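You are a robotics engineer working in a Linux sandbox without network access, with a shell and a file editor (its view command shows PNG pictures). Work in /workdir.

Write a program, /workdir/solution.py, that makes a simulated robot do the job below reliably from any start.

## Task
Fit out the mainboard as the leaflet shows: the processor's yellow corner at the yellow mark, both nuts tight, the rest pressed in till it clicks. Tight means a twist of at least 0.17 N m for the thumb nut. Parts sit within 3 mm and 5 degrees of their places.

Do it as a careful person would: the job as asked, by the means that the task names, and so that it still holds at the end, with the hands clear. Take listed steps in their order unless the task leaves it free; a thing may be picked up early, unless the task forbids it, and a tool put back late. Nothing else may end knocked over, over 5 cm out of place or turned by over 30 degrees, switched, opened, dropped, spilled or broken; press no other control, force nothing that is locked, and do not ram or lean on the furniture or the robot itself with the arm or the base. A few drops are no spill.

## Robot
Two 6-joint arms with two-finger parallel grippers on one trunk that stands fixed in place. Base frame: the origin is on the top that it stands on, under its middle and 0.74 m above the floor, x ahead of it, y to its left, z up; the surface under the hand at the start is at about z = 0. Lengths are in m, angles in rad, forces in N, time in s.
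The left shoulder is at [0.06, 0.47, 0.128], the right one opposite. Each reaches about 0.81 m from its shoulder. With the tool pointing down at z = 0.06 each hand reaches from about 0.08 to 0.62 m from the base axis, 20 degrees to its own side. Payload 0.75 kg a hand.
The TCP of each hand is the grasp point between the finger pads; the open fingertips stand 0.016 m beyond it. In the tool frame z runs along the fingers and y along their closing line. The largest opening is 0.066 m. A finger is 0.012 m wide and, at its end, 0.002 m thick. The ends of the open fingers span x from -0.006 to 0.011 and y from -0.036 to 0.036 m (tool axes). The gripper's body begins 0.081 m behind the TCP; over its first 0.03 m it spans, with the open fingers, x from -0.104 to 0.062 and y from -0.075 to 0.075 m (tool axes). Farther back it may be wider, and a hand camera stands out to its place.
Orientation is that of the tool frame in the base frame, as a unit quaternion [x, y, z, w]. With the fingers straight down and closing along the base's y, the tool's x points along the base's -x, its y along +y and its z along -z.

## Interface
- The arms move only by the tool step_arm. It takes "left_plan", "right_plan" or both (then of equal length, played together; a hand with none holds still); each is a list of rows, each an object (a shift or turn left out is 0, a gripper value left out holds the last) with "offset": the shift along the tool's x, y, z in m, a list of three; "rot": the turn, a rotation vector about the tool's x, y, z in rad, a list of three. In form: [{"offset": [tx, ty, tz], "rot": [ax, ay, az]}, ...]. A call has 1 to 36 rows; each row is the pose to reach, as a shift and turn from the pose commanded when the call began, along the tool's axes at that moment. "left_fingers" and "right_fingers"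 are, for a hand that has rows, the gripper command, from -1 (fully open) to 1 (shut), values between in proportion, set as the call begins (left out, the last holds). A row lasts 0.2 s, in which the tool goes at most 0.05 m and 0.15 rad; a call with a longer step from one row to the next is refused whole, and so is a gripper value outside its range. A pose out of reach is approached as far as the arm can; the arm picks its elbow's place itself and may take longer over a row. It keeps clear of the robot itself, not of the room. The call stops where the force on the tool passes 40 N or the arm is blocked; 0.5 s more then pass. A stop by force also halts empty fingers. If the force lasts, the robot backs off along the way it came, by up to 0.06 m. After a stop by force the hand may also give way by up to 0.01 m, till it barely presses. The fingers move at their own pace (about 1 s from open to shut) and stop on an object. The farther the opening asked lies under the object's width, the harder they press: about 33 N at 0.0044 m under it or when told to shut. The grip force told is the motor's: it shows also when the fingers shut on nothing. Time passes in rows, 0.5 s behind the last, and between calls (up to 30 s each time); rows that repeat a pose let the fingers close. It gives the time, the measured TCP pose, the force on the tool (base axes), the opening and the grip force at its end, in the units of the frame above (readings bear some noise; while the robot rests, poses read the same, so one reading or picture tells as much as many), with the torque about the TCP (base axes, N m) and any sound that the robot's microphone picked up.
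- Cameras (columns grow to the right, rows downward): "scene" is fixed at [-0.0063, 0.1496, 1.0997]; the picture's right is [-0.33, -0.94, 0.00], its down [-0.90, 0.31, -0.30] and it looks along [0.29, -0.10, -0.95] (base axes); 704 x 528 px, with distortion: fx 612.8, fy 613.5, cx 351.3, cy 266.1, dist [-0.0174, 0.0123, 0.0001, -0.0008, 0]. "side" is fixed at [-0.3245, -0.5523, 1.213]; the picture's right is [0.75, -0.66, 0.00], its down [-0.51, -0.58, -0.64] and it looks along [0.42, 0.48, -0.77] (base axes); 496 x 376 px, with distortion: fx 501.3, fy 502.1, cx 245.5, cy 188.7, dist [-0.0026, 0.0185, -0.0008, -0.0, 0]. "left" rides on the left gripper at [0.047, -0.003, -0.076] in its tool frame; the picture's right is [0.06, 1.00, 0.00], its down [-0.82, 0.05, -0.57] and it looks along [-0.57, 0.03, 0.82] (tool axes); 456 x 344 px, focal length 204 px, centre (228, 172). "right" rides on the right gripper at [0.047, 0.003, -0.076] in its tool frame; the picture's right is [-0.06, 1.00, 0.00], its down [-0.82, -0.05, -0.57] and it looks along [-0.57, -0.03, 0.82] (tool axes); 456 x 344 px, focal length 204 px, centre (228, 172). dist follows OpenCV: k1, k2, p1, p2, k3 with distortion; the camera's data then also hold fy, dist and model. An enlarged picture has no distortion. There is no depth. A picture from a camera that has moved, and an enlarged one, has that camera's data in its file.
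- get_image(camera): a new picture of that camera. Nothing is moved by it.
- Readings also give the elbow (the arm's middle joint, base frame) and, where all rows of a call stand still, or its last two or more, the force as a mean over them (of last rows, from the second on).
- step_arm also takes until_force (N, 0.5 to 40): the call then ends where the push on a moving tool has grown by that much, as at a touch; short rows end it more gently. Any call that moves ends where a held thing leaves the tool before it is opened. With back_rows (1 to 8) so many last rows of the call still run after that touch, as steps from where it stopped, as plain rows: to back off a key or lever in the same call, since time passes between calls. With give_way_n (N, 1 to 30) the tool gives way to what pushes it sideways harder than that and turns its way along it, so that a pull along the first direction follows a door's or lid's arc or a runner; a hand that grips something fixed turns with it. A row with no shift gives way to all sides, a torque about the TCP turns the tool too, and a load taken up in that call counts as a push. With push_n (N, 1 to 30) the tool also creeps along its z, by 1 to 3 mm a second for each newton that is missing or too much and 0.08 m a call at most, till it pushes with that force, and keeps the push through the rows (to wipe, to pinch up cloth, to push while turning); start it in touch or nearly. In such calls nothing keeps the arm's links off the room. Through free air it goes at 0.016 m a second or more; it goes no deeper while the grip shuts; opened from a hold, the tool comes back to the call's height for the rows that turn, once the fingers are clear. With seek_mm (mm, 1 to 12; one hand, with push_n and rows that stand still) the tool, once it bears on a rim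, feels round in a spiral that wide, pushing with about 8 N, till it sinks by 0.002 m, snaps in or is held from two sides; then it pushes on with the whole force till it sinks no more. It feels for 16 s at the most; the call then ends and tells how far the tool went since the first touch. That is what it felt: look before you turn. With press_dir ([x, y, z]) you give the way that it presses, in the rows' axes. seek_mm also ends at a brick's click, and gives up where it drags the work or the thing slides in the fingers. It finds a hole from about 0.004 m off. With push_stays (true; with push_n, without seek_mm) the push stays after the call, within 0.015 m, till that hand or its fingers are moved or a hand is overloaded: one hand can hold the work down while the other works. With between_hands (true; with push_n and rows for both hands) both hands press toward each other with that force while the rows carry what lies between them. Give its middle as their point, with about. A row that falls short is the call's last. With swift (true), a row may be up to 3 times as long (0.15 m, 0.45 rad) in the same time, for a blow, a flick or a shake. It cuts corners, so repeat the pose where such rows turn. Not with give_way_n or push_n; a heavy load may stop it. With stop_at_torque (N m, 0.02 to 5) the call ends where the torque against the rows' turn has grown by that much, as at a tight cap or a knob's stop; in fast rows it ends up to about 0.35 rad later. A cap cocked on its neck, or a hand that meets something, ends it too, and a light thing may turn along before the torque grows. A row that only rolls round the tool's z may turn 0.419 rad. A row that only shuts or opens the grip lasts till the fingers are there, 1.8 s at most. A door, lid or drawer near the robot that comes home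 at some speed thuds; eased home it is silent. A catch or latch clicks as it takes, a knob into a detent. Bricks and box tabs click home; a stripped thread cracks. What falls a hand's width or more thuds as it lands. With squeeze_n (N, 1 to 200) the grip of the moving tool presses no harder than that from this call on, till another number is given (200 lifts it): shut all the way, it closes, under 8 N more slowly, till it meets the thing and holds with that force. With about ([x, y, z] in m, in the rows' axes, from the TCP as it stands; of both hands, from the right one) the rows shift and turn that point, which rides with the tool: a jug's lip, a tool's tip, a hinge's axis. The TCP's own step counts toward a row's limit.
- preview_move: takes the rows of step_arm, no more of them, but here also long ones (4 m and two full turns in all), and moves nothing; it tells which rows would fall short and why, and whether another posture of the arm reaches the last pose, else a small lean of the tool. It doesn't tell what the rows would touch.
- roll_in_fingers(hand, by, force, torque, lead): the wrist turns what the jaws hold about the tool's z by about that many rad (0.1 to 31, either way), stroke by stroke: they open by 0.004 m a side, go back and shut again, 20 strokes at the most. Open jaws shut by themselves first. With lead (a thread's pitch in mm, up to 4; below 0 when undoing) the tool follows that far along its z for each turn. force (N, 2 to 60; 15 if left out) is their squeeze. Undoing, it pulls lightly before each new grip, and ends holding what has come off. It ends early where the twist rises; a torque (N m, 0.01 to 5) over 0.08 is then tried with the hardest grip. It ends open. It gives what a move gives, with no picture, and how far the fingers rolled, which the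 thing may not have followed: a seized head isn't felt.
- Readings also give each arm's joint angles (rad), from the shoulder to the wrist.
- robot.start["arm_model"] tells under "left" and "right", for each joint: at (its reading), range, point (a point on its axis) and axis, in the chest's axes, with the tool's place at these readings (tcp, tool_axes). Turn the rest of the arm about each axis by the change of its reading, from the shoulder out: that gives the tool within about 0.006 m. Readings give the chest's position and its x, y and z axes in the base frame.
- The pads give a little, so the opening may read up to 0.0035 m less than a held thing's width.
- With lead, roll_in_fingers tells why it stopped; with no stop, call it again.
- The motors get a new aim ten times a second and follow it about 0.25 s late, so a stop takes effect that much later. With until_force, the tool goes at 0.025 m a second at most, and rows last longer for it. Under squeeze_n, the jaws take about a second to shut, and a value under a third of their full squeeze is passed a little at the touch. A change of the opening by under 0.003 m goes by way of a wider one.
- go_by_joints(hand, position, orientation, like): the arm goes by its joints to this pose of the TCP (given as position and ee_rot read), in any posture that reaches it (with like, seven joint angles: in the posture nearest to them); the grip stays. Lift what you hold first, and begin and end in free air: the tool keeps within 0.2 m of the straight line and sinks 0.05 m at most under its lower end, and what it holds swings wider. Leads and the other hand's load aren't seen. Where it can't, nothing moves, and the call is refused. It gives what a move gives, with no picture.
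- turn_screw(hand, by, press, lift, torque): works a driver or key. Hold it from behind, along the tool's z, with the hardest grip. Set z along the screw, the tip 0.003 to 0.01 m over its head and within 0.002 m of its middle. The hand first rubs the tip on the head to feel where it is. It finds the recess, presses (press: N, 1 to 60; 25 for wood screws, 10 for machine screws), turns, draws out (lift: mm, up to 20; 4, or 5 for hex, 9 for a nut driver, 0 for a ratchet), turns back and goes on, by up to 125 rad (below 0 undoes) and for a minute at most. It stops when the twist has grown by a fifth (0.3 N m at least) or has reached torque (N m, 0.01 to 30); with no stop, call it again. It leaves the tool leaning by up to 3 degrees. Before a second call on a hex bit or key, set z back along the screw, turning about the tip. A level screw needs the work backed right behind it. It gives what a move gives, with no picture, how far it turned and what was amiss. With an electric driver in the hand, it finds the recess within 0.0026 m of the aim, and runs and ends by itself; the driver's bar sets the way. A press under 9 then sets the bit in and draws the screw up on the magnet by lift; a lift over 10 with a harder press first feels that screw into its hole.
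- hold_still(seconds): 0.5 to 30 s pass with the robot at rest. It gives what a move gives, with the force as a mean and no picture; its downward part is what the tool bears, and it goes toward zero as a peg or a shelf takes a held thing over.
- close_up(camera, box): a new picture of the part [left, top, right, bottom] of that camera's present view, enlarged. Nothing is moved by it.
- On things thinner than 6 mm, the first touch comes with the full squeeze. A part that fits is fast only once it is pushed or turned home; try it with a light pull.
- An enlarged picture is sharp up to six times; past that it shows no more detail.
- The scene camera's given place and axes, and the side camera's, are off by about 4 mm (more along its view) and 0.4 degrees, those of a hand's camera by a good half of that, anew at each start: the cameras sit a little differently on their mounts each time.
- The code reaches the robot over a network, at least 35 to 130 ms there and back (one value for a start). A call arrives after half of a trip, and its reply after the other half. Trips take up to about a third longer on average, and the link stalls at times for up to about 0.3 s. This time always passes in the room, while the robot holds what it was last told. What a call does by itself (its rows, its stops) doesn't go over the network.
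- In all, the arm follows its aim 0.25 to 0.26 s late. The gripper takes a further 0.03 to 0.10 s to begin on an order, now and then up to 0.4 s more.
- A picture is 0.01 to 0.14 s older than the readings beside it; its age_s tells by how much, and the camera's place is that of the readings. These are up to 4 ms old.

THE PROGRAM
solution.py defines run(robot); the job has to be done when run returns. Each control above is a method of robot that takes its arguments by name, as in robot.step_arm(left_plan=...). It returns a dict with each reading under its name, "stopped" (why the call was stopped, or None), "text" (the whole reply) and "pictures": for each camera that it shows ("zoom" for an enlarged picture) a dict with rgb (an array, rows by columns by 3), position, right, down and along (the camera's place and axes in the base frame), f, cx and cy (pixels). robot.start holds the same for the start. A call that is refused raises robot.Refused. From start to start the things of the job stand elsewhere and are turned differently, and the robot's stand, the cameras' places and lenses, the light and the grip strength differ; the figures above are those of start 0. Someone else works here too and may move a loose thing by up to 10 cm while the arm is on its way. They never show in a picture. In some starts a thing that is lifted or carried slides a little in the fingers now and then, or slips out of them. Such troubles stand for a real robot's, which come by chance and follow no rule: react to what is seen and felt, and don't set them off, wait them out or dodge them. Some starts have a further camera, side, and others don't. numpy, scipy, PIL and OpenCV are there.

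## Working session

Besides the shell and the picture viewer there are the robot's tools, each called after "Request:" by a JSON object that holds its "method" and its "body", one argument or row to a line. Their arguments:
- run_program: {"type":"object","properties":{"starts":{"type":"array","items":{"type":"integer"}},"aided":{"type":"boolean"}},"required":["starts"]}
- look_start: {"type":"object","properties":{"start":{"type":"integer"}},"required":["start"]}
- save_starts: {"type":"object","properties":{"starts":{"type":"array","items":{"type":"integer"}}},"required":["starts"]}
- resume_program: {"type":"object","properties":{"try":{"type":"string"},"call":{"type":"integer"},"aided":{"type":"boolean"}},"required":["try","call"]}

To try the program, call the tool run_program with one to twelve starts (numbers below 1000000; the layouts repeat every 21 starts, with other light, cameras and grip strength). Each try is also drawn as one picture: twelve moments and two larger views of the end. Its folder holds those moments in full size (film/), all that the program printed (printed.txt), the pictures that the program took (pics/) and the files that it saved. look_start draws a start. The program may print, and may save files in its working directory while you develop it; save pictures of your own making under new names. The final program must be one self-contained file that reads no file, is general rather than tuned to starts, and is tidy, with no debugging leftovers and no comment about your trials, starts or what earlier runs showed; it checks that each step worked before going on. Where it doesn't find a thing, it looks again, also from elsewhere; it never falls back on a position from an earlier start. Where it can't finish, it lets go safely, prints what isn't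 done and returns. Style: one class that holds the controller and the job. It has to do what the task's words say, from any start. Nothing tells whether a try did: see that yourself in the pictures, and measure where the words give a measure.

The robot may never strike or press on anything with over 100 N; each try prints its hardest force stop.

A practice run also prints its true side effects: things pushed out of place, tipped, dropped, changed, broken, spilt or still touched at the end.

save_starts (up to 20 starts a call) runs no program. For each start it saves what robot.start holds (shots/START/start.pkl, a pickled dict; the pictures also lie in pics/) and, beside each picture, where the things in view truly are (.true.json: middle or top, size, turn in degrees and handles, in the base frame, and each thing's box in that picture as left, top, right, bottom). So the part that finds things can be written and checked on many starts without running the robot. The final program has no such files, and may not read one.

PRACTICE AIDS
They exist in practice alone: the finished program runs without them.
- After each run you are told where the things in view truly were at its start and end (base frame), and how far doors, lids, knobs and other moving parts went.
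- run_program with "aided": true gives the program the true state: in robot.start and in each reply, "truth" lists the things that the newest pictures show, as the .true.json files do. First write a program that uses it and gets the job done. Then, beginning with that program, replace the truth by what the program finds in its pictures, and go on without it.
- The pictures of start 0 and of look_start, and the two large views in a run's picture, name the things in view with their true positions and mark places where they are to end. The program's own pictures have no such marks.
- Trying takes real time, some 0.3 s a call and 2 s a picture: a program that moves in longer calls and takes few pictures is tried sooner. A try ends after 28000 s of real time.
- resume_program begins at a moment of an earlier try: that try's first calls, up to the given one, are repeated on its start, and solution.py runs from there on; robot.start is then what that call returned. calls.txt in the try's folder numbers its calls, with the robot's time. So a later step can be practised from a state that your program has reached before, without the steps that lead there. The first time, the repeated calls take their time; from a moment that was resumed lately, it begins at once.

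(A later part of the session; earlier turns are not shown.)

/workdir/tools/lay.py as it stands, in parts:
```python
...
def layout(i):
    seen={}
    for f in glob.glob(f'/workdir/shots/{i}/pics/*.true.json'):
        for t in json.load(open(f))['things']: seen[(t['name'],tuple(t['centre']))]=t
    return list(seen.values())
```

```bash
cd /workdir; cat src/g_seeing.py src/h_handling.py
```

```text
    # ------------------------------------------------------------ seeing with a hand's camera

    def look(self, arm, points=None):
        """A picture from the hand, enlarged around the points if there are any."""
        view = View(self.robot.get_image(camera=arm.hand)["pictures"][arm.hand], self.tints[arm.hand]) \
            if points is None else self.enlarge(arm.hand, arm.view(), points)
        view.pose = arm.camera()
        return view

    def enlarge(self, camera, whole, points):
        pixels = np.clip(whole.project(points), 0, whole.size)
        half = whole.size / 2 * np.clip(np.max(np.ptp(pixels, axis=0) / whole.size), 0.2, 1)
        middle = np.clip((pixels.min(0) + pixels.max(0)) / 2, half, whole.size - half)
        box = [int(v) for v in (*(middle - half), *(middle + half))]
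        return View(self.robot.close_up(camera=camera, box=box)["pictures"]["zoom"], self.tints[camera])

    def scenery(self, arm, *without):
        """All that may hide or lie behind a thing in the hand's pictures, as (shape, pose) pairs."""
        tool = arm.tool()
        pairs = [(thing.shape, thing.pose) for thing in self.things(*without)]
        if arm.load and arm.load not in without:
            pairs.append((arm.load.shape, tool @ arm.grasp))
        return pairs + [(fingers(arm.opening, 1.5), tool)]

    def sight_board(self, arm, views):
        """Learns the arm's errors from the board. Returns the board's pose as the arm sees it from here."""
        camera, board = arm.camera(), self.board.pose
        there = lever(board[:3, 3] - camera[:3, 3])
        doubt = np.linalg.cholesky(there @ arm.camera_doubt(arm.angles) @ there.T) * 1.5
        others = self.scenery(arm, self.board)
        fit = Fit(views[:1], BOARD, board, doubt, others, 2000)
        fit = Fit(views, BOARD, fit.pose, spread(3, 1.5), others, 0)
        self.note("board", arm, views, fit, others)
        if fit.score < 0.33:
            return None
        if arm.calibrated and norm(gap(fit.pose, board)[[0, 1, 5]] / (1, 1, 10)) > 2 * MM:
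            self.log('BOARD MOVED', mmdeg(gap(fit.pose, board)))
            self.place_board(flat_pose(*fit.pose[:2, 3], 0, yaw_of(fit.pose)))
        back = np.linalg.inv(there)
        seen = self.board.pose @ inv(fit.pose) @ camera
        arm.learn(arm.angles, seen, back @ fit.covariance @ back.T)
        for view in views:
            view.pose = arm.camera()
        return arm.camera() @ inv(seen) @ self.board.pose

    def place_board(self, T):
        self.board.pose = T
        for part in self.parts:
            if part.seat is not None:
                part.pose = T @ part.seat

    def calibrate(self, arm, count):
        """Looks at the board from postures that tell most about the arm's errors."""
        random = np.random.RandomState(0)
        centre, postures = self.board.pose[:3, 3], []
        far = np.clip(norm(centre - arm.shoulder) / 0.25 - 2, 0, 1)
        while len(postures) < 150:
            back = turn(UP * random.uniform(0, 2 * np.pi)) @ turn((random.uniform(0, 0.7 + 0.3 * far), 0, 0))
            R = back @ turn(UP * random.uniform(0, 2 * np.pi)) @ turn((np.pi + 0.15, 0, 0))
            T = pose(centre + back[:, 2] * random.uniform(0.22, 0.3 + 0.1 * far), R) @ inv(arm.mount)
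            angles = arm.solve(T)
            if (arm.room(angles) > 0.15 and abs(angles[3]) < 1.3
                    and self.clearance(apply(T, hand_skin(WIDEST, 15)), 0.06) >= 0.06):
                postures.append(angles)
        postures = np.array(postures)
        for _ in range(count):
            gain = np.linalg.slogdet(arm.slopes(postures) @ arm.covariance @ np.swapaxes(arm.slopes(postures), 1, 2)
                                     + arm.NOISE)[1]
            best = np.argmax(gain - 1.2 * abs(postures - arm.angles).max(1))
            self.travel(arm, arm.tool(postures[best]), WIDEST)
            self.sight_board(arm, [self.look(arm), self.look(arm, apply(self.board.pose, BOARD.corners * 0.6))])
            postures = np.delete(postures, best, 0)
        arm.calibrated = True

    def sight_part(self, arm, part, doubt):
        """Finds a lying part anew from close by. Returns whether it is there."""
        views = [self.look(arm, apply(part.pose, part.surroundings))]
        others = self.scenery(arm, part)
        fit = locate(views[0], part.shape, part.pose, doubt, others, 1500)
        self.note(part.name, arm, views, fit, others)
        if fit.score > 0.25:
            part.pose = fit.pose
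        return fit.score > 0.25

    def sight_load(self, arm, view):
        """Finds how the part sits between the fingers; it is taken to have slid only where that shows clearly."""
        tool, others = arm.tool(), self.scenery(arm, arm.load)
        axes = lever(tool[:3, :3] @ (arm.grasp[:3, 3] - TIP)) @ np.kron(np.eye(2), tool[:3, :3])
        firm, loose = (locate(view, arm.load.shape, tool @ arm.grasp, axes * doubt * np.repeat((MM, DEG), 3), others, 800)
                       for doubt in ((0.5, 1.2, 1.2, 0.5, 0.15, 0.6), (3, 1.2, 4, 1, 4, 1)))
        fit = loose if loose.score > firm.score + 0.05 or arm.jolted else firm
        self.note("held " + arm.load.name, arm, [view], fit, others)
        self.log('  firm %.2f loose %.2f' % (firm.score, loose.score), mmdeg(gap(inv(tool) @ loose.pose, inv(tool) @ firm.pose)))
        if fit.score > 0.25:
            arm.grasp, arm.jolted = inv(tool) @ fit.pose, False
        return fit.score > 0.25

    def sight_seated(self, arm, part):
        """How far a part on the board is from its seat, in the seat's axes; None if it does not show there."""
        views = [self.look(arm), self.look(arm, apply(part.pose, part.surroundings))]
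        board = self.need_board(arm, views)
        others = self.scenery(arm, part)
        others[:-1] = [(shape, board @ inv(self.board.pose) @ T) for shape, T in others[:-1]]
        fit = Fit(views[1:], part.shape, board @ part.seat, spread(1.5, 1.5, 3, 2), others, 1500)
        self.note('seated ' + part.name, arm, views, fit, others)
        miss = gap(inv(board @ part.seat) @ fit.pose, np.eye(4))
        self.log('SEATED', part.name, '%.2f' % fit.score, mmdeg(miss), tz(self, part, part.pose[:3, 3]))
        return miss if fit.score > 0.25 else None

    def need_board(self, arm, views):
        board = self.sight_board(arm, views)
        if board is None:
            raise Trouble("the board is not where it was seen")
        return board

    # ------------------------------------------------------------ taking hold

    def strain(self, arm, T):
        """How awkward it is to bring the tool down to T; infinite where the arm cannot."""
        angles = arm.solve(T)
        room = np.minimum(arm.room(angles), arm.room(arm.solve(shifted(T, UP * 0.05))))
        return np.where(room > 0.04, abs(angles[..., 3]) + abs(angles[..., 5]) / 4 + 0.1 / (abs(room) + 0.05), np.inf)

    def elbow_room(self, part, T, width):
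        """The opening that keeps the fingers best clear of the part and all else at T, and by how much."""
        openings = np.minimum(width + np.array([16, 12, 8, 5]) * MM, WIDEST)
        clear = [min((opening - width) / 2, self.clearance(apply(T, hand_skin(opening, 5)), 8 * MM, part, part.stand))
                 for opening in openings]
        return openings[np.argmax(np.array(clear) + 0.05 * openings)], max(clear)

    def choose_grasp(self, arm, part, grasps, goals):
        """The best (grasp, goal) for taking the part from where it is to one of the goals, or None."""
        tools = np.array([grasp.tool for grasp in grasps])
        costs = [grasp.cost for grasp in grasps] + self.strain(arm, part.pose @ tools)
        costs = np.array([costs + self.strain(arm, goal @ tools) for goal in goals])
        best, choice = np.inf, None
        for g, k in zip(*np.unravel_index(np.argsort(costs, None)[:150], costs.shape)):
            if costs[g, k] >= best:
                break
            cost = costs[g, k]
            for T in (part.pose, goals[g]):
                clear = self.elbow_room(part, T @ tools[k], grasps[k].width)[1]
                cost += max(0, 4 - clear / MM) ** 2 / 6 if clear > -2.5 * MM else np.inf
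            if cost < best:
                best, choice = cost, (grasps[k], goals[g])
        return choice

    def take(self, arm, part, grasp, rise=0.4, lean=0.1):
        """Shuts the fingers on the part, guided by sight; its height (mm) and tilt (degrees) are in so much doubt."""
        opening = self.elbow_room(part, part.pose @ grasp.tool, grasp.width)[0]
        out = part.pose[2, :3] - grasp.tool[:3, 1] * (part.pose[2, :3] @ grasp.tool[:3, 1])
        out /= norm(out)
        depth = (part.shape.corners @ out).max() - apply(grasp.tool, TIP) @ out
        self.travel(arm, part.pose @ shifted(grasp.tool, out * max(0.05, depth + 0.025)), WIDEST)
        for doubt, distance, pace in ((6, depth + 6 * MM, 1.0), (2, 0, 0.4)):
            if not self.sight_part(arm, part, spread(doubt, doubt, rise, lean)):
                raise Trouble("it is not where it was seen")
            if self.line(arm, part.pose @ shifted(grasp.tool, out * distance), pace, opening=opening):
                raise Trouble("the hand does not get there")
        self.settle(arm, part.pose @ grasp.tool, 1.0 * MM, 2)
        self.log('at grasp', mmdeg(gap(part.pose @ grasp.tool, arm.tool())), arm.force)
        self.grip(arm, 0)
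        self.log('gripped', arm.opening, arm.squeeze, 'width', grasp.width)
        if not -5 * MM < arm.opening - grasp.width < 9 * MM:
            raise Trouble("the fingers did not get hold of it")
        arm.load, arm.grasp = part, inv(arm.tool()) @ part.pose

    def pick(self, arm, part, grasp):
        self.take(arm, part, grasp, *((3, 3) if abs(part.pose[2, 2]) < 0.9 else ()))
        self.line(arm, shifted(arm.tool(), UP * 0.05), 0.5)
        self.check_hold(arm)

    def check_hold(self, arm):
        if arm.opening < 2 * MM:
            raise Trouble("it has slipped out of the fingers")

    def let_go(self, arm, way=UP * 0.045):
        part = arm.load
        part.pose = arm.tool() @ arm.grasp
        self.ease(arm)
        self.grip(arm, self.elbow_room(part, arm.tool(), arm.opening + 1 * MM)[0])
        arm.load = None
        self.line(arm, shifted(arm.tool(), way), 0.6)

    def fetch(self, part):
        """Gets the part into the left hand, fit for putting it in. Returns the seat that suits the grasp."""
        goals = [self.board.pose @ seat for seat in part.seats]
        for _ in range(3):
            choice = self.choose_grasp(self.left, part, part.grasps, goals)
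            if choice:
                self.pick(self.left, part, choice[0])
                return inv(self.board.pose) @ choice[1]
            if self.hand_over(part, goals):
                return part.seats[0]
            self.lay_anew(part)
        raise Trouble("there is no way to take it")

    def hand_over(self, part, goals):
        """Takes a lying part by one end with the right hand and gives it to the left. Returns whether that can be done."""
        left, right = self.left, self.right
        ends = [grasp for grasp in part.flats
                if abs(apply(grasp.tool, TIP)[0]) > 0.03 and grasp.tool[0, 2] * grasp.tool[0, 3] < 0.003]
        meeting = pose((0.27, 0, 0.12), turn(-X * np.pi / 4) @ turn(UP * np.pi * (part.pose[2, 1] > 0)))
        choice = ends and self.choose_grasp(right, part, ends, [meeting])
        if not choice:
            return False
        self.park(left)
        self.pick(right, part, choice[0])
        self.travel(right, meeting @ inv(right.grasp))
        if not self.sight_load(right, self.look(right, apply(right.tool() @ right.grasp, part.surroundings))):
            raise Trouble("it is no longer in the fingers")
        giver = Thing("hand", Shape(fingers(right.opening, 2).solids + HAND_BODY.solids), right.tool())
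        part.pose, right.load = right.tool() @ right.grasp, None
        self.fixtures.append(giver)
        try:
            choice = self.choose_grasp(left, part, part.grasps, goals)
            if not choice:
                raise Trouble("the left hand cannot take it over")
            self.log('take over', apply(choice[0].tool, TIP) * 1e3, choice[0].tool[:3, 2], self.elbow_room(part, part.pose @ choice[0].tool, choice[0].width))
            self.take(left, part, choice[0], 5, 1.5)
        finally:
            self.fixtures.remove(giver)
            right.load = None if left.load else part
        self.grip(right, WIDEST)
        self.line(right, right.tool() @ pose((0, 0, -0.06)), 0.6)
        self.park(right)
        self.check_hold(left)
        return True

    def lay_anew(self, part):
        """Moves a lying part to a free place that both hands reach."""
        grasps = part.flats
        for arm, other in ((self.right, self.left), (self.left, self.right)) if grasps else ():
            lying = turn(X * np.pi / 2 * np.sign(part.pose[2, 1]))
            lying = pose(-lying @ part.shape.middle + UP * min(part.shape.high[1], 6.5 * MM), lying)
            goals = [flat_pose(x, y, 0, yaw) @ lying for x in (0.15, 0.19, 0.23) for y in (-0.06, -0.03, 0, 0.025)
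                     for yaw in np.arange(8) * np.pi / 4]
            goals = [T for T in goals if self.clearance(apply(T, part.skin) + UP * 0.015, 0.012, part) >= 0.012
                     and self.clearance(apply(T, part.skin) * (1, 1, 0) + UP * 0.012, 0.012, part) >= 0.012]
            choice = goals and self.choose_grasp(arm, part, grasps, goals)
            if choice:
                self.park(other)
                self.pick(arm, part, choice[0])
                goal = choice[1] @ choice[0].tool
                self.travel(arm, shifted(goal, UP * 0.03))
                self.line(arm, goal, 0.3, wrench=np.zeros(6))
                self.let_go(arm)
                part.pose = choice[1]
                return
        raise Trouble("neither hand can take it")

    # ------------------------------------------------------------ putting in

    def line_up(self, arm, seat):
        """Brings the load just over its seat, by sight. Returns the seat's pose as the arm sees it."""
        part = arm.load
        self.travel(arm, shifted(self.board.pose @ seat, UP * (part.rim + 0.03)) @ inv(arm.grasp))
        for _ in range(2):
            self.check_hold(arm)
            near = apply(arm.tool() @ arm.grasp, part.surroundings)
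            views = [self.look(arm), self.look(arm, np.vstack([near, apply(self.board.pose @ seat, part.surroundings)]))]
            old = arm.grasp
            if not self.sight_load(arm, views[1]):
                raise Trouble("it is no longer in the fingers")
            self.log('grasp change', mmdeg(gap(arm.grasp, old)))
            place = self.need_board(arm, views) @ seat
            goal = shifted(place, UP * (part.rim + 5 * MM)) @ inv(arm.grasp)
            self.line(arm, goal, 0.5)
            self.settle(arm, goal)
        return place

    def offset(self, arm, seat):
        """Where the load is, in the axes of its seat."""
        return (inv(seat) @ arm.tool() @ arm.grasp)[:3, 3]

    def touch_down(self, arm, seat):
        """Sets the load lightly on its seat, again and again till it lands true. Returns whether it did."""
        part, lead, clicks = arm.load, np.zeros(3), self.clicks
        for _ in range(6):
            over, under = (shifted(seat, lead + UP * (part.rim + z * MM)) @ inv(arm.grasp) for z in (4, -2.5))
            if lead.any():
                self.line(arm, shifted(arm.tool(), UP * max(over[2, 3] - arm.tool()[2, 3], 3 * MM)), 0.4)
            if norm(gap(over, arm.tool())[:2]) > 0.7 * MM:
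                self.line(arm, over, 0.4)
            self.line(arm, under, 0.12, wrench=np.zeros(6))
            miss = self.offset(arm, seat)
            self.log('touch', where(self, arm, seat), arm.force)
            if self.clicks > clicks or abs(miss[:2]).max() < (0.9 if miss[2] > part.rim - 1.8 * MM else 1.6) * MM:
                return True
            if miss[2] > part.rim + 3 * MM:
                break
            lead[:2] = np.clip(lead[:2] - 0.4 * (seat[:3, :3] @ miss)[:2], -2.5 * MM, 2.5 * MM)
        return False

    def lower(self, arm, seat):
        """Lets the load down from where it has touched, as far as it goes under a light push. Returns its height."""
        height = self.offset(arm, seat)[2]
        for _ in range(8):
            here = arm.tool() @ arm.grasp
            goal = pose(here[:3, 3] - UP * np.clip(height + 2 * MM, 2 * MM, 7 * MM), seat[:3, :3]) @ inv(arm.grasp)
            self.line(arm, goal, 0.12, wrench=np.zeros(6))
            if self.offset(arm, seat)[2] > height - 1.5 * MM:
                self.push(arm, goal, 3, np.eye(3)[:2] * 1.5)
            before, height = height, self.offset(arm, seat)[2]
            if height > before - 1.5 * MM:
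                break
        self.log('  lower', where(self, arm, seat), arm.force, tz(self, arm.load, seat[:3, 3]))
        self.ease(arm)
        return height

    def press_in(self, arm, seat):
        """Presses the load in from where it has touched down, till it clicks. Returns whether it has entered."""
        part, clicks = arm.load, self.clicks
        size = (part.shape.high - part.shape.low)[:2]
        sway = seat[:3, :2].T * np.maximum(size / size.max(), 0.4)[:, None] * np.clip(size.max() / 0.025, 1.5, 4)
        arm.jolted, first = True, self.offset(arm, seat)[2]
        for force in np.arange(5, min(part.force, max(0.85 * arm.squeeze, 18)), 6):
            here = arm.tool() @ arm.grasp
            stopped = self.push(arm, pose(here[:3, 3] - UP * MM, seat[:3, :3]) @ inv(arm.grasp), force,
                                sway * min(1, force / 10))
            miss = self.offset(arm, seat)
            self.log('  bear', force, where(self, arm, seat), arm.force, tz(self, part, seat[:3, 3]))
            if self.clicks > clicks or stopped or miss[2] < -2 * MM or abs(miss[:2]).max() > 3 * MM:
                break
        self.ease(arm)
        sunk = miss[2] < max(0.6 * part.rim, 2.5 * MM, min(first, part.rim + MM) - 1.5 * MM)
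        return self.clicks > clicks or (sunk and abs(miss[:2]).max() < 2.5 * MM)

    def press_home(self, arm, part, height):
        """Presses on the top of a part that stands this high with both fingertips, which also levels it."""
        thumbs = min(part.thumbs, key=lambda way: way.cost + self.strain(arm, part.pose @ way.tool))
        self.travel(arm, shifted(part.pose @ thumbs.tool, UP * 0.03), thumbs.width)
        goal, clicks = self.need_board(arm, [self.look(arm)]) @ part.seat @ thumbs.tool, self.clicks
        self.line(arm, shifted(goal, UP * (height + 5 * MM)), 0.5)
        self.settle(arm, shifted(goal, UP * (height + 5 * MM)))
        self.line(arm, shifted(goal, UP * (height - MM)), 0.12, wrench=np.zeros(6))
        start = arm.tool()
        for force in part.force * np.array([0.25, 0.5, 0.75, 1, 1]):
            stopped = self.push(arm, pose(np.r_[start[:2, 3], arm.tool()[2, 3] - MM], goal[:3, :3]), force, np.zeros((2, 3)))
            self.log('  thumbs', force, mmdeg(gap(arm.tool(), goal)), arm.force, tz(self, part, part.pose[:3, 3]))
            if self.clicks > clicks or stopped or norm(gap(arm.tool(), start)[:2]) > 4 * MM:
                break
        self.ease(arm)
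        self.line(arm, shifted(arm.tool(), UP * 0.045), 0.6)
        self.grip(arm, WIDEST)

    def put_in(self, arm, seat):
        """Brings the load into its seat and lets go. A try that misses is made again, a little to one side."""
        part, clicks = arm.load, self.clicks
        longest = np.argmax((part.shape.high - part.shape.low)[:2])
        for wander in (0, 0, 0.8, -0.8, 0, 1.5, -1.5):
            place = self.line_up(arm, seat)
            if self.touch_down(arm, place @ pose(np.eye(3)[longest] * wander * MM)):
                if part.force:
                    entered = self.clicks > clicks or self.press_in(arm, place)
                else:
                    entered = part.rim < 5 * MM or self.lower(arm, place) < 0.55 * part.rim
                if entered:
                    self.let_go(arm)
                    part.seat, part.pose = seat, self.board.pose @ seat
                    return place
            self.log('RETRY', tz(self, part, place[:3, 3]))
            self.line(arm, shifted(arm.tool(), UP * (part.rim + 0.015 - self.offset(arm, place)[2])), 0.3)
        raise Trouble("it does not go in")

    def install(self, part):
        arm, clicks = self.left, self.clicks
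        place = self.put_in(arm, self.fetch(part))
        if part.shape is NUT:
            return self.screw_tight(arm, part, place)
        self.grip(arm, WIDEST)
        for presses in range(5):
            miss = self.sight_seated(arm, part)
            if miss is None or norm(miss[:2]) > 2.7 * MM or miss[2] > 0.6 * part.rim + 2.5 * MM:
                raise Trouble("it does not sit in its place")
            if self.clicks > clicks or not part.force or (presses >= 2 and miss[2] < 1.2 * MM):
                return
            self.press_home(arm, part, max(miss[2], 0))
        raise Trouble("it does not click")
```

```bash
cd /workdir; cat src/i_nuts.py src/x_dev.py /tmp/x9.py /tmp/x10.py /tmp/v.py /tmp/d0.py tools/build.py tools/mock.py /tmp/sum.sh
```

```text
    # ------------------------------------------------------------ the nuts

    def roll(self, arm, angle, step=0.4, **options):
        """Turns the hand about its own axis by the last joint alone."""
        turns = np.linspace(0, angle, 2 + int(abs(angle) / step))[1:]
        return self.play(arm, arm.aim + np.outer(np.r_[0, turns], np.eye(6)[5]), **options)

    def spin(self, arm, seat, top, angle):
        """One stroke that runs the nut down with both fingertips on its top. Returns the height of that top."""
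        above = pose(np.r_[seat[:2, 3], top + TIP[2] + 4 * MM], turn(X * np.pi))
        above = arm.tool(np.r_[arm.solve(above)[:5], -2.75])
        self.line(arm, pose(above[:3, 3], arm.tool()[:3, :3]), 0.3)
        self.roll(arm, -2.75 - arm.angles[5], opening=13 * MM)
        self.settle(arm, above, 1.2 * MM)
        self.line(arm, shifted(above, -UP * 6 * MM), 0.15, rest=0, wrench=np.r_[-3 * UP, 0, 0, 0])
        if self.roll(arm, angle):
            raise Trouble("the hand was stopped on the nut")
        self.log('  spun', '%.1f' % angle, (apply(arm.tool(), TIP) - seat[:3, 3]) / MM, arm.force)
        return apply(arm.tool(), TIP)[2]

    def spin_down(self, arm, seat):
        """Runs a nut that was just set on its stud to the end of its thread. Returns the height of its top."""
        tops = [self.spin(arm, seat, seat[2, 3] + NUT.high[2] + 5 * MM, 5.5)]
        while len(tops) < 12 and not (len(tops) > 5 and tops[-1] > tops[-3] - 0.3 * MM):
            left = (tops[-1] - tops[0] + THREAD) / PITCH * 2 * np.pi
            if left < 2:
                break
            tops.append(self.spin(arm, seat, tops[-1], min(left, 5.5)))
        return tops[-1]

    def tighten(self, arm, part, seat, top):
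        """Turns the nut by short strokes beside the cooler, till the fingers slip round it. Returns whether they did.

        The nut has flats, so the opening changes as they slip; at this squeeze that takes well over the twist asked for.
        """
        place = seat[:3, 3] + (seat[:3, 3] - self.parts[1].pose[:3, 3]) / 30
        holds = [pose(np.r_[place[:2], top + TIP[2] - 5 * MM], self.board.pose[:3, :3] @ turn(UP * yaw) @ turn(X * np.pi))
                 for yaw in (np.pi / 2, -np.pi / 2)]
        hold = min(holds, key=lambda T: self.strain(arm, T)) @ pose(rotation=turn(-UP * 0.3))
        self.line(arm, shifted(arm.tool(), UP * 8 * MM), 0.3)
        self.roll(arm, arm.solve(hold)[5] - arm.angles[5], opening=29 * MM)
        self.settle(arm, shifted(hold, UP * 11 * MM))
        self.line(arm, hold, 0.2)
        slips = 0
        for _ in range(16):
            self.settle(arm, hold, 1.2 * MM, 2)
            self.grip(arm, 0, squeeze_n=23)
            openings = [arm.opening]
            for _ in range(2):
                self.roll(arm, 0.3, 0.16)
                openings.append(arm.opening)
            slips += min(openings) > 20 * MM and np.ptp(openings) > 0.5 * MM
            self.log('  stroke', np.array(openings) / MM, '%.2f %.0f' % (arm.twist, arm.squeeze), tz(self, part, seat[:3, 3]))
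            self.grip(arm, 29 * MM, squeeze_n=200)
            if slips >= 3 or min(openings) < 20 * MM:
                break
            self.roll(arm, arm.solve(hold)[5] - arm.angles[5])
        self.line(arm, shifted(arm.tool(), UP * 12 * MM), 0.3)
        return slips >= 3

    def screw_tight(self, arm, part, seat):
        top = self.spin_down(arm, seat)
        for _ in range(3):
            if self.tighten(arm, part, seat, top) and top < seat[2, 3] + NUT.high[2] + 2.5 * MM:
                self.line(arm, shifted(arm.tool(), UP * 0.035), 0.6)
                return
            top = self.spin(arm, seat, top, 5.5)
        raise Trouble("it does not get tight")
import pickle, time, os, traceback
np.set_printoptions(precision=2,suppress=True,linewidth=220)
LEAF=LEAFLET
def truth_pose(t):
    c=np.array(t['centre']); R=turn(UP*t['yaw']*DEG)@turn([t['tilt']*DEG,0,0])
    return pose(c-R@[0,0,t['size'][2]/2],R)
class Dev(Job):
    def __init__(s,robot):
        super().__init__(robot); s.f=open('log.txt','w'); s.notes=[]; s.n=0; s.t=robot.start['time']; s.calls=[]; s.truth={}; s.quiet=True
        class R:
            def __getattr__(_,name):
                if name in('start','Refused'): return getattr(robot,name)
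                def f(**k):
                    r=getattr(robot,name)(**k); s.n+=1; s.t=r.get('time',s.t); s.last=r
                    if name in('get_image','close_up') and 'heard' in r.get('text',''): s.log('IMAGE heard',r['text'][-200:])
                    for t in r.get('truth') or []: s.truth.setdefault(t['name'],[]).append((s.n,t))
                    return r
                return f
        s.robot=R()
    def log(s,*a): print('[%d %.1f]'%(s.n,s.t),*a,file=s.f,flush=True)
    def call(s,control,**k):
        r=super().call(control,**k)
        s.calls.append((s.n,control,{a:b for a,b in k.items() if 'plan' not in a},s.left.aim.copy(),s.left.angles.copy(),s.left.force,r['text']))
        extra=[l for l in r['text'].splitlines() if not l.startswith(('left_','right_','time','chest','truth','left joints allow','right joints allow','stops so far'))]
        if extra or r['stopped']: s.log('  reply',control,r['stopped'],'|',' '.join(extra)[:400])
        return r
    def note(s,what,arm,views,fit,others):
        s.notes.append(dict(n=s.n,what=what,hand=arm and arm.hand,views=[(np.clip(v.rgb,0,255).astype(np.uint8),v.f,v.centre,v.pose.copy()) for v in views],pose=fit.pose,score=fit.score,
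            others=[([k for k,v in globals().items() if v is sh] or [sh.solids],T) for sh,T in others],tool=arm and arm.tool(),angles=arm and arm.angles,opening=arm and arm.opening))
        s.log('fit',len(s.notes)-1,what,'score %.2f count %d'%(fit.score,fit.count),'sd',np.sqrt(np.diag(fit.covariance))/np.r_[[MM]*3,[DEG]*3])
    def from_truth(s):
        T={}
        import sys; sys.path.insert(0,'/workdir/tools'); from lay import layout
        c=[t for t in s.robot.start['truth'] if t['name'] in('processor cooler','cooler fan','chip heat sink')][0]
        L=[l for l in map(layout,range(20)) if any(norm(np.array(t['centre'])-c['centre'])<.002 and t['name']==c['name'] for t in l)][0]
        for t in L: T.setdefault(t['name'],[]).append(t)
        s.board.pose=truth_pose(T['mainboard test rig'][0]); s.board.pose[2,3]=0
        names={'processor':'processor','cooler':'processor cooler','nut':'thumb nut','beeper':'beeper','fan':'cooler fan','module':'memory module','network card':'network card','sound card':'sound card','sink':'chip heat sink','stick':'boot stick'}
        for p in s.parts:
            n=[v for k,v in names.items() if p.name.endswith(k)][0]
            if T.get(n):
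                t=T[n].pop(); p.pose=truth_pose(t); p.true_name=n
                if 'memory' in n: p.pose=p.pose@flat_pose(0,0,0,np.pi/2)
                if 'card' in n and t['tilt']==90: p.pose=p.pose@pose(rotation=turn(UP*-2.5*DEG))
        s.fixtures+=[Thing('leaflet',LEAF,flat_pose(.62,.18)),Thing('pole',POLE,np.eye(4))]
        if s.parts[0].pose is not None: s.fixtures.append(Thing('rest',REST,s.parts[0].pose)); s.parts[0].stand=s.fixtures[-1]
        H=s.parts[-1].pose@pose((-.046,-.03,-.005)); s.fixtures.append(Thing('holder',HOLDER,H))
    def dump(s):
        if "MOCK" in globals(): return
        pickle.dump(dict(notes=s.notes,calls=s.calls,truth=s.truth),open('log.pkl','wb'))
def mmdeg(g): return g/np.r_[[MM]*3,[DEG]*3]
def run(robot):
    s=revive(robot,*RESUME) if 'RESUME' in globals() else Dev(robot)
    try: experiment(s)
    except Exception: s.log(traceback.format_exc()); print("CRASH")
    s.dump()

def where(s,a,seat): return mmdeg(gap(inv(seat)@a.tool()@a.grasp,np.eye(4)))
def save_state(s,name):
    arms={a.hand:dict({k:v for k,v in a.__dict__.items() if k not in('lens','load')},load=a.load and a.load.name) for a in(s.left,s.right)}
    things={t.name+str(i):(t.pose,getattr(t,'seat',None)) for i,t in enumerate([s.board]+s.parts+s.fixtures)}
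    if "MOCK" not in globals(): pickle.dump(dict(arms=arms,things=things,n=s.n,clicks=s.clicks,keep=getattr(s,'keep',None)),open(name+'.pkl','wb'))
    s.log('SAVED',name)
def revive(robot,run,name):
    """a Dev for resume_program from a state saved in an earlier run"""
    import sys,glob; sys.path.insert(0,'/workdir/tools'); from lay import layout
    i=int(run.split('start')[1])
    class F:
        start=pickle.load(open(f'/workdir/shots/{i}/start.pkl','rb'))
        def __getattr__(_,n): return getattr(robot,n)
    F.start['truth']=layout(i); s=Dev(F()); s.from_truth(); S=pickle.load(open(f'/workdir/runs/{run}/{name}.pkl','rb'))
    for a in(s.left,s.right): a.__dict__.update(S['arms'][a.hand]); a.load=a.load and [p for p in s.parts if p.name==a.load][0]
    for k,t in enumerate([s.board]+s.parts+s.fixtures): t.pose,t.seat=S['things'][t.name+str(k)]
    s.keep=S['keep']; s.n=S['n']; return s
def tz(s,p,P):
    s.call('hold_still',seconds=.5); s.robot.get_image(camera='scene')
    return [(round(t['centre'][2]*1e3),t['tilt'],t['yaw']) for n,t in s.truth.get(p.true_name,[]) if n==s.n and norm(np.array(t['centre'][:2])-P[:2])<.02]
def experiment(s):
    s.from_truth(); a=s.left
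    s.park(s.right); s.calibrate(a,6); s.log('errors',a.errors*1e3); s.park(a); s.calibrate(s.right,6); s.log('errors',s.right.errors*1e3,np.sqrt(np.diag(s.right.covariance))*1e3); s.park(s.right)
    for p in s.parts[:8]+sorted(s.parts[8:10],key=lambda p:-abs(p.pose[2,2]))+s.parts[10:]:
        try:
            s.log('=====',p.name); save_state(s,p.name.replace(' ','_')); s.install(p); s.log('DONE',p.name)
        except Trouble as e:
            s.log('TROUBLE',e); 
            if a.load or s.right.load or p in s.parts[:2]: return
            s.grip(a,WIDEST); s.line(a,shifted(a.tool(),UP*.05))
    s.park(a)
def experiment(s):
    s.fixtures+=[Thing('leaflet',LEAF,flat_pose(.57,.18)),Thing('pole',POLE,np.eye(4))]
    s.park(s.right); s.park(s.left); out={'start':{k:v for k,v in s.robot.start.items()}}
    for cam in ('scene','side'):
        if cam not in s.robot.start['pictures']: continue
        whole=View(s.robot.start['pictures'][cam]); H=whole.size[::-1]
        g=np.stack(np.meshgrid(np.arange(.04,.66,.02),np.arange(-.24,.58,.02),[0.]),-1).reshape(-1,3); px=whole.project(g); px=px[whole.holds(px)]
        pics=[s.robot.close_up(camera=cam,box=[0,0,int(whole.size[0]),int(whole.size[1])])['pictures']['zoom']]
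        if cam=='scene':
          size=whole.size/2.6; lo,hi=px.min(0),px.max(0); n=np.ceil((hi-lo-size)/(size*.75)).astype(int)+1
          for x in np.linspace(lo[0],hi[0]-size[0],n[0]):
            for y in np.linspace(lo[1],hi[1]-size[1],n[1]):
                if np.all(abs(px-(x,y)-size/2)<size*.4,1).any():
                    pics.append(s.robot.close_up(camera=cam,box=[int(v) for v in(x,y,x+size[0],y+size[1])])['pictures']['zoom'])
        out[cam]=pics
    out['truth']=s.truth; s.call('hold_still',seconds=.5); s.log('tiles',len(out['scene']))
    pickle.dump(out,open('tiles.pkl','wb'))
    if any(abs(t['centre'][0]-.269)<.002 for t in s.robot.start['truth'] if 'rig' in t['name']):
        a=s.left; s.travel(a,pose((.27,.37,.2),turn(Y*np.pi))); R=[]; rs=np.random.RandomState(1)
        while len(R)<260:
            az=rs.uniform(-2,.3); r=rs.uniform(.11,.22); d=np.array([np.cos(az),np.sin(az),0])
            Rm=turn(np.cross(UP,d)*rs.uniform(-.2,.6))@turn(d*rs.uniform(-.3,.3))@turn(UP*rs.uniform(0,6.28))@turn(Y*np.pi)
            T=pose(a.shoulder*(1,1,0)+d*r+UP*rs.uniform(.005,.03),Rm)@inv(pose(TIP))
            if a.room(a.solve(T))<.02 or s.clearance(apply(T,hand_skin(.066,8)),.1)<-.005: continue
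            q=a.solve(shifted(T,UP*.07)+0*T); path=np.vstack([np.linspace(a.aim,q,14)[1:],a.solve(T)])
            st=gap(inv(a.forward(a.aim))@a.forward(path),np.eye(4))
            try: t=s.robot.preview_move(left_plan=[{'offset':list(x[:3]),'rot':list(x[3:])} for x in st])['text']
            except Exception as e: t='REF '+str(e)
            R.append((T,t))
        pickle.dump(R,open('prev.pkl','wb'))
exec(open('/tmp/d0.py').read())
FULL=Shape(HOLDER.solids+[block(x,30,6.8,132.8,16,46,'red') for x in(-30,10)])
for i in map(int,sys.argv[1:]):
    t0=time.time(); C,D=chart(i); L=C.leaflets(); fx=[(LEAFLET,T) for T in L]+[(POLE,np.eye(4)),(ARM_BASE,flat_pose(.06,.47))]; barred=C.hidden_by(fx); out=['%d leaf %s %.0f'%(i,np.round(L[0][:2,3],3),yaw_of(L[0])/DEG) if L else str(i)]
    flat=[pose((0,0,.006),turn(X*a*np.pi/2))@pose((0,0,-.025)) for a in SIDES]
    for name,shape,poses in [('board',BOARD,spun(np.eye(4),1)),('holder',FULL,spun(np.eye(4),1)),('cpu',PROCESSOR,spun(pose((0,0,.014)),1)),('cool',COOLER,spun(pose((0,0,-.0028)),2)),('nut',NUT,spun(np.eye(4),24)),('beep',BEEPER,spun(np.eye(4),24)),('fan',FAN,spun(np.eye(4),4)),('sink',SINK,spun(np.eye(4),2)),('net',NETWORK_CARD,spun(flat[0],1)+spun(flat[1],1)),('snd',SOUND_CARD,spun(flat[0],1)+spun(flat[1],1))]:
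        res=[]
        for like,T in C.candidates(shape,poses,4 if shape not in(BOARD,FULL) else 1,barred):
            v=C.view_of(shape,T) if shape not in(BOARD,FULL) else C.views[0]
            f=locate(v,shape,T,spread(4,6,.4,.1) if 'n' not in name or name in('nut','fan','sink') else spread(4,6,4,8),fx,400); h=hue_match(v,shape,f.pose,fx)
            tr=truths(i,shape); c=apply(f.pose,shape.middle); d=min([norm(c[:2]-t['centre'][:2]) for t in tr] or [0])
            res.append((d<.03,like,f.score,h,d*1e3,f.pose))
        if shape in(BOARD,FULL): fx.append((shape,res[0][5])); 
        g=[r for r in res if r[0]][:2 if shape is NUT else 1]; b=max([r for r in res if not r[0]] or [(0,0,0,0,0)],key=lambda r:r[1]*r[2]*r[3])
        out.append(name+' '+' '.join('%.0f/%.0f/%.0f'%tuple(np.array(r[1:4])*100) for r in g)+(' |%.0f/%.0f/%.0f'%tuple(np.array(b[1:4])*100) if b[1] else ''))
    print('; '.join(out),'%.0fs'%(time.time()-t0),flush=True)
exec(open('/workdir/tools/lib.py').read())
sys.path.insert(0,'/workdir/tools'); from lay import layout
STARTS=(21,23,25,27,28,29,30,31,34,35,36,40)
def chart(i):
    D=pickle.load(open(f'/workdir/runs/036_start{i}/tiles.pkl','rb')); t=tint_of(D['start']['pictures']['scene']['rgb'])
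    return Chart([View(p,t) for p in D['scene']]),D
NM={'processor':PROCESSOR,'processor cooler':COOLER,'thumb nut':NUT,'beeper':BEEPER,'cooler fan':FAN,'memory module':MEMORY,'network card':NETWORK_CARD,'sound card':SOUND_CARD,'chip heat sink':SINK,'boot stick':STICK,'mainboard test rig':BOARD}
def truths(i,shape): return [t for t in layout(i%21) if NM.get(t['name']) is shape]
def spun(T,turns): return [flat_pose(0,0,0,a)@T for a in np.arange(0,2*np.pi/turns-1e-6,np.pi/12)]
"""build.py [dev file ...]: concatenates src/[a-w]_*.py (+ dev files) into solution.py"""
import glob, sys
def source(): return ''.join(open(f).read() for f in sorted(glob.glob('/workdir/src/[a-w]_*.py')))
if __name__=='__main__':
    text=source()+''.join('\n'+open(f).read() for f in sys.argv[1:])
    compile(text,'solution.py','exec'); open('/workdir/solution.py','w').write(text); print(len(text.splitlines()),'lines')
"""mock.py start... : runs solution.py against a kinematic stand-in (oracle vision, no physics); for logic and planning only"""
import sys, os, pickle, time, glob, json, numpy as np
sys.path.insert(0,'/workdir/tools'); from lay import layout
src=open('/workdir/solution.py').read(); G={'__name__':'sol'}; exec(compile(src,'/workdir/solution.py','exec'),G); globals().update({k:v for k,v in G.items() if k!='__name__'})
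SH={'processor':PROCESSOR,'processor cooler':COOLER,'thumb nut':NUT,'beeper':BEEPER,'cooler fan':FAN,'memory module':MEMORY,'network card':NETWORK_CARD,'sound card':SOUND_CARD,'chip heat sink':SINK,'boot stick':STICK,'mainboard test rig':BOARD,'card holder':HOLDER}
def tpose(t):
    R=turn(UP*(t['yaw']+90*('memory' in t['name']))*DEG)@turn([t['tilt']*DEG,0,0]); return pose(np.array(t['centre'])-R@[0,0,t['size'][2]/2],R)
KIT=kit()
class Mock:
    class Refused(Exception): pass
    def __init__(s,i):
        s.start=pickle.load(open(f'/workdir/shots/{i}/start.pkl','rb')); s.start['truth']=layout(i); s.t=0; s.n=0
        s.arm={h:Arm(h,s.start) for h in('left','right')}; s.T={h:a.forward(a.angles) for h,a in s.arm.items()}; s.open={h:.066 for h in s.arm}; s.held={h:None for h in s.arm}
        s.cmd={h:a.forward(a.angles-np.array([0,.014,.01,0,0,0])) for h,a in s.arm.items()}
        s.things=[[SH[t['name']],tpose(t),t['name']] for t in s.start['truth'] if t['name'] in SH]
        s.board=[x for x in s.things if x[0] is BOARD][0]; s.board[1][2,3]=0
    def reply(s,text='',stopped=None):
        r={'time':s.t,'stopped':stopped,'text':text}
        for h,T in s.T.items():
            r.update({h+'_position':list(T[:3,3]),h+'_ee_rot':list(Rotation.from_matrix(T[:3,:3]).as_quat()),h+'_opening':s.open[h],h+'_grip_force':30*bool(s.held[h]),h+'_force':[0,0,0],h+'_torque':[0,0,0]})
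        return r
    def put(s,h,T):
        s.T[h]=T
        if s.held[h]: s.held[h][0][1]=T@s.held[h][1]
    def fingers(s,h,o):
        T=s.T[h]
        if s.held[h]:
            if o>s.open[h]: s.held[h]=None; s.open[h]=o
            return
        for x in s.things:
            if x[0] in(BOARD,HOLDER): continue
            L=inv(x[1])@T; w=0
            for dz in np.arange(.015,.006,-.001):
              for sg in(1,-1):
                far,_=x[0].cast(apply(L,[.002,sg*s.open[h]/2,dz]),np.array([L[:3,:3]@[0,-sg,0]]))
                if far[0]<s.open[h]: w=max(w,2*(s.open[h]/2-far[0]))
            if w>o: s.open[h]=w; s.held[h]=(x,inv(T)@x[1]); return
        s.open[h]=o
    def step_arm(s,**k):
        text=''; stopped=None
        for h in s.arm:
            rows=k.get(h+'_plan')
            if not rows: continue
            if not 1<=len(rows)<=36: raise s.Refused('rows')
            if h+'_fingers' in k: s.fingers(h,.033*(1-k[h+'_fingers']))
            T0=s.cmd[h]; prev=T0; m=3 if k.get('swift') else 1
            for row in rows:
                A=pose(k.get('about',(0,0,0))); T=T0@A@pose(row.get('offset',(0,0,0)),turn(row.get('rot',(0,0,0))))@inv(A); g=gap(inv(prev)@T,np.eye(4))
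                if norm(g[:3])>.05*m or (norm(g[3:])>.15*m and not(norm(g[3:5])<1e-3 and abs(g[5])<.419)): raise s.Refused('long step %s'%g)
                a=s.arm[h]; q=a.inverse(T)
                if (q<a.low).any() or (q>a.high).any() or norm(gap(a.forward(q),T))>1e-3: text='out of reach %s'%q; break
                s.cmd[h]=T; s.put(h,a.forward(np.clip(a.inverse(s.T[h]),q+np.array([0,.014,.01,0,0,0])-a.PLAY,q+np.array([0,.014,.01,0,0,0])+a.PLAY))); prev=T; s.t+=.2
            text+=s.push(h)
            if 'until_force' in k: stopped='touch'
        s.t+=.6; return s.reply(text,stopped)
    def push(s,h):
        if s.held[h]:
            P=s.held[h][0][1]
            for p in KIT:
                S=s.board[1]@p.seats[0]
                if p.shape is s.held[h][0][0] and norm((S-P)[:2,3])<.006 and P[2,3]<S[2,3]+1e-4:
                    s.put(h,shifted(s.T[h],(S-P)[:3,3])); return 'heard: snap' if p.force else ''
        return ''
    def hold_still(s,seconds): s.t+=seconds; return s.reply()
    def roll_in_fingers(s,hand,**k): s.t+=5; s.held[hand]=None; s.open[hand]=.032; return s.reply('the twist rose')
    def pic(s,camera):
        p=dict(s.start['pictures'][camera])
        if camera in s.arm: C=s.T[camera]@s.arm[camera].mount; p.update(position=C[:3,3],right=C[:3,0],down=C[:3,1],along=C[:3,2])
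        return p
    def get_image(s,camera): return {'pictures':{camera:s.pic(camera)}}
    def close_up(s,camera,box): return {'pictures':{'zoom':s.pic(camera)}}
def play(i):
    m=Mock(i)
    class Oracle:
        def __init__(s,views,shape,guess,spread,others=(),tries=0):
            c=[x[1] for x in m.things if x[0] is shape and norm((x[1]-guess)[:3,3])<.03]; s.pose=guess; s.score=.8*bool(c); s.count=99; s.state=np.zeros(spread.shape[1]); s.covariance=np.diag([.2*MM]*3+[.2*DEG]*3)**2
            if c:
                T=min(c,key=lambda T:norm((T-guess)[:3,3])); n={NUT:12,BEEPER:12,FAN:4,SINK:2,COOLER:2,STICK:2}.get(shape,1)
                s.pose=min((T@flat_pose(0,0,0,2*np.pi*k/n) for k in range(n)),key=lambda T:norm(gap(T,guess)[3:]))
    G['Fit']=Oracle; G['MOCK']=m; os.makedirs(f'/tmp/mock{i}',exist_ok=True); os.chdir(f'/tmp/mock{i}'); t=time.time(); G['run'](m)
    print('mock',i,'sim %.0f s, cpu %.0f s'%(m.t,time.time()-t)); return m
if __name__=='__main__':
    for i in sys.argv[1:]: play(int(i))
cd /workdir; OMP_NUM_THREADS=1 python3 tools/mock.py "$@" | grep -v ^mock; for i in "$@"; do echo $i $(grep -E "===|TROU|NO |Error|take over|DONE|gripped" /tmp/mock$i/log.txt | sed 's/\[[^]]*\]//; s/=====//; s/gripped.*width/g/; s/memory module/ram/; s/DONE.*/OK;/; s/(np.float64.*//') | cut -c1-330; done
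```

View /workdir/start0/pics/000_scene.png

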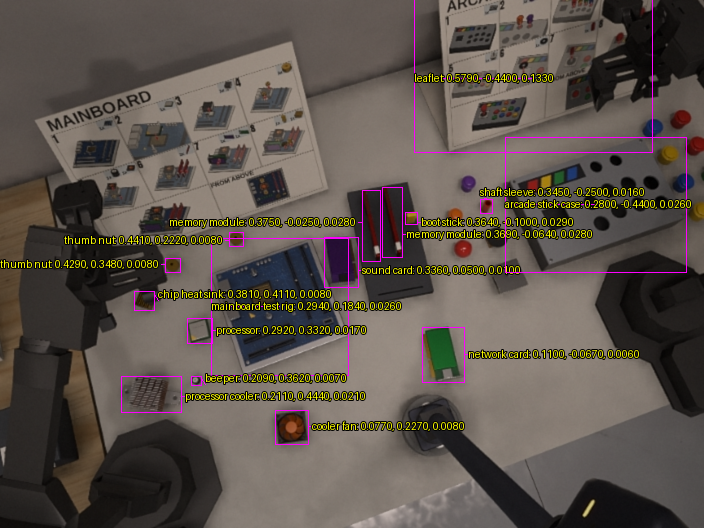

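```bash
cd /workdir; cat tools/lib.py tools/lay.py tools/nv.py tools/lg.sh tools/sh.py; python3 -c "
import sys; sys.path.insert(0,'tools')
from lay import layout
for t in layout(0): print(t)
import collections
print(collections.Counter(t['name'] for i in range(20) for t in layout(i)))
"
```

```text
import glob, pickle, sys, time
open('/tmp/_all.py','w').write(''.join(open(f).read() for f in sorted(glob.glob('/workdir/src/[a-w]_*.py')))); exec(compile(open('/tmp/_all.py').read(),'/tmp/_all.py','exec'))
np.set_printoptions(precision=2,suppress=True,linewidth=200)
def draw(view,items,others=(),k=2,gamma=0.7):
    im=cv2.resize((255*(np.clip(view.rgb,0,255)/255.)**gamma).astype(np.uint8),None,fx=k,fy=k,interpolation=cv2.INTER_CUBIC)
    for n,(shape,T) in enumerate(items):
        o=Outline(view,shape,T,list(others)+[x for j,x in enumerate(items) if j!=n],3.0)
        if not len(o.points): continue
        off,mer=o.search(3,2); good=(mer*(abs(off)<1.0)).max(1)>0.25
        for p,g in zip(o.pixels,good):
            cv2.circle(im,tuple(np.round((p*k-0.5)*4).astype(int)),2,(0,255,0) if g else (255,0,0),-1,cv2.LINE_8,2)
    return im
def save(ims,cols,out='/tmp/a.png',w=None,labels=None):
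    w=w or ims[0].shape[1]; h=w*3//4; o=[]
    for i,im in enumerate(ims):
        s=min(w/im.shape[1],h/im.shape[0]); im=cv2.resize(im,None,fx=s,fy=s,interpolation=cv2.INTER_AREA) if abs(s-1)>.02 else im
        c=np.zeros((h,w,3),np.uint8); c[:im.shape[0],:im.shape[1]]=im[:h,:w,::-1]
        cv2.putText(c,str(labels[i] if labels else i),(4,14),0,.5,(0,0,255),1); o.append(c)
    while len(o)%cols: o.append(o[0]*0)
    cv2.imwrite(out,np.vstack([np.hstack(o[i:i+cols]) for i in range(0,len(o),cols)]))
import json, numpy as np, glob
def layout(i):
    seen={}
    for f in glob.glob(f'/workdir/shots/{i}/pics/*.true.json'):
        for t in json.load(open(f))['things']: seen[(t['name'],tuple(t['centre']))]=t
    return list(seen.values())
"""nv.py run note[:view] ... : overlays of fits -> /tmp/a.png   (env C=cols W=width RAW=1)"""
exec(open('/workdir/tools/lib.py').read())
import os
LEAF=LEAFLET
def load(run): return pickle.load(open(f'/workdir/runs/{run}/log.pkl','rb'))
def mkview(v):
    w=View.__new__(View); w.rgb=v[0].astype(np.float32); w.size=np.array(w.rgb.shape[1::-1]); w.f,w.centre,w.pose=v[1:4]; return w
def shape_of(what):
    for p in kit():
        if what.endswith(p.name): return p.shape
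    return {'board':BOARD,'holder':HOLDER}.get(what.split()[-1])
def others_of(n): return [(globals()[k[0]] if isinstance(k[0],str) else Shape(k[0]),T) for k,T in n['others'] if not isinstance(k[0],str) or globals().get(k[0]) is not None]
if __name__=='__main__':
    ims=[];lab=[]; N=None
    for a in sys.argv[1:]:
        if '_start' in a: N=load(a)['notes']; continue
        i,_,j=a.partition(':'); n=N[int(i)]; v=mkview(n['views'][int(j or -1)])
        ims.append(draw(v,[] if os.environ.get('RAW') else [(shape_of(n['what']),n['pose'])],others_of(n))); lab.append('%s %s %.2f'%(i,n['what'],n['score']))
    save(ims,int(os.environ.get('C',3)),w=int(os.environ.get('W',456)),labels=lab)
# lg.sh run pattern [cut] : compact log
grep -E "$2" /workdir/runs/$1/log.txt | grep -v "None | stops so far" | sed 's/^\[\([0-9]*\) [0-9.]*\]/\1/; s/ count [0-9]* sd.*//; s/\([0-9]\.[0-9]\)[0-9]*/\1/g; s/  */ /g; s/\[ /[/g; s/ \]/]/g; s/reply step_arm//; s/the commanded pose is now the measured one//g; s/stops so far.*//' | sed "s,stopped in row,stop,; s,(left hand),,"| cut -c1-${3:-120}
import pickle, numpy as np, cv2
def mont(ps,cols,out,w=456,gamma=0.8,labels=None):
    ims=[]
    for i,im in enumerate(ps):
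        im=(255*(im/255.)**gamma).astype(np.uint8)[:,:,::-1]; im=cv2.resize(im,(w,w*344//456),interpolation=cv2.INTER_CUBIC if w>=im.shape[1] else cv2.INTER_AREA)
        cv2.putText(im,str(labels[i] if labels else i),(4,14),0,.5,(0,0,255),1); ims.append(im)
    while len(ims)%cols: ims.append(ims[0]*0)
    cv2.imwrite(out,np.vstack([np.hstack(ims[i:i+cols]) for i in range(0,len(ims),cols)]))
{'name': 'mainboard test rig', 'centre': [0.294, 0.184, 0.026], 'size': [0.2, 0.2, 0.051], 'yaw': -88.0, 'tilt': 0, 'foot_top_z': [0.0, 0.051], 'box': [31, 12, 182, 138]}
{'name': 'processor', 'centre': [0.292, 0.332, 0.017], 'size': [0.038, 0.038, 0.006], 'yaw': -93.0, 'tilt': 0, 'foot_top_z': [0.014, 0.02], 'box': [189, 70, 210, 93]}
{'name': 'processor cooler', 'centre': [0.211, 0.444, 0.021], 'size': [0.052, 0.104, 0.042], 'yaw': -27.0, 'tilt': 0, 'foot_top_z': [0.0, 0.043], 'box': [233, 0, 292, 52]}
{'name': 'thumb nut', 'centre': [0.429, 0.348, 0.008], 'size': [0.024, 0.024, 0.016], 'yaw': 150.0, 'tilt': 0, 'foot_top_z': [0.0, 0.016], 'box': [207, 142, 218, 155]}
{'name': 'thumb nut', 'centre': [0.441, 0.222, 0.008], 'size': [0.024, 0.024, 0.016], 'yaw': -19.0, 'tilt': 0, 'foot_top_z': [0.0, 0.016], 'box': [154, 150, 162, 161]}
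{'name': 'cooler fan', 'centre': [0.077, 0.227, 0.008], 'size': [0.05, 0.05, 0.015], 'yaw': -102.0, 'tilt': 0, 'foot_top_z': [0.0, 0.015]}
{'name': 'memory module', 'centre': [0.375, -0.025, 0.028], 'size': [0.007, 0.133, 0.036], 'yaw': -98.0, 'tilt': 0, 'foot_top_z': [0.01, 0.046], 'box': [0, 96, 30, 153]}
{'name': 'memory module', 'centre': [0.369, -0.064, 0.028], 'size': [0.007, 0.133, 0.036], 'yaw': -98.0, 'tilt': 0, 'foot_top_z': [0.01, 0.046], 'box': [0, 133, 11, 156]}
{'name': 'network card', 'centre': [0.11, -0.067, 0.006], 'size': [0.094, 0.016, 0.056], 'yaw': -9.0, 'tilt': 90, 'foot_top_z': [-0.004, 0.016]}
{'name': 'sound card', 'centre': [0.336, 0.05, 0.01], 'size': [0.094, 0.016, 0.056], 'yaw': -10.0, 'tilt': 79, 'foot_top_z': [-0.005, 0.025], 'box': [28, 80, 70, 135]}
{'name': 'chip heat sink', 'centre': [0.381, 0.411, 0.008], 'size': [0.028, 0.028, 0.017], 'yaw': -124.0, 'tilt': 0, 'foot_top_z': [0.0, 0.017], 'box': [232, 116, 251, 136]}
{'name': 'boot stick', 'centre': [0.364, -0.1, 0.029], 'size': [0.018, 0.008, 0.047], 'yaw': -98.0, 'tilt': 0, 'foot_top_z': [0.005, 0.052]}
{'name': 'beeper', 'centre': [0.209, 0.362, 0.007], 'size': [0.014, 0.014, 0.013], 'yaw': 166.0, 'tilt': 0, 'foot_top_z': [0.0, 0.013], 'box': [210, 21, 218, 32]}
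{'name': 'arcade stick case', 'centre': [0.28, -0.44, 0.026], 'size': [0.28, 0.176, 0.052], 'yaw': -90.0, 'tilt': 0, 'foot_top_z': [0.0, 0.052]}
{'name': 'leaflet', 'centre': [0.579, -0.44, 0.133], 'size': [0.42, 0.193, 0.265], 'yaw': -90.0, 'tilt': 0, 'foot_top_z': [0.0, 0.265], 'box': [0, 223, 9, 234]}
{'name': 'shaft sleeve', 'centre': [0.345, -0.25, 0.016], 'size': [0.016, 0.016, 0.031], 'yaw': -90.0, 'tilt': 0, 'foot_top_z': [0.0, 0.031]}
Counter({'thumb nut': 40, 'memory module': 40, 'mainboard test rig': 20, 'processor': 20, 'processor cooler': 20, 'cooler fan': 20, 'network card': 20, 'sound card': 20, 'chip heat sink': 20, 'boot stick': 20, 'beeper': 20, 'card holder': 12, 'ball top': 12, 'small orange button': 10, 'arcade stick case': 8, 'leaflet': 8, 'shaft sleeve': 6, 'processor rest': 4})
```

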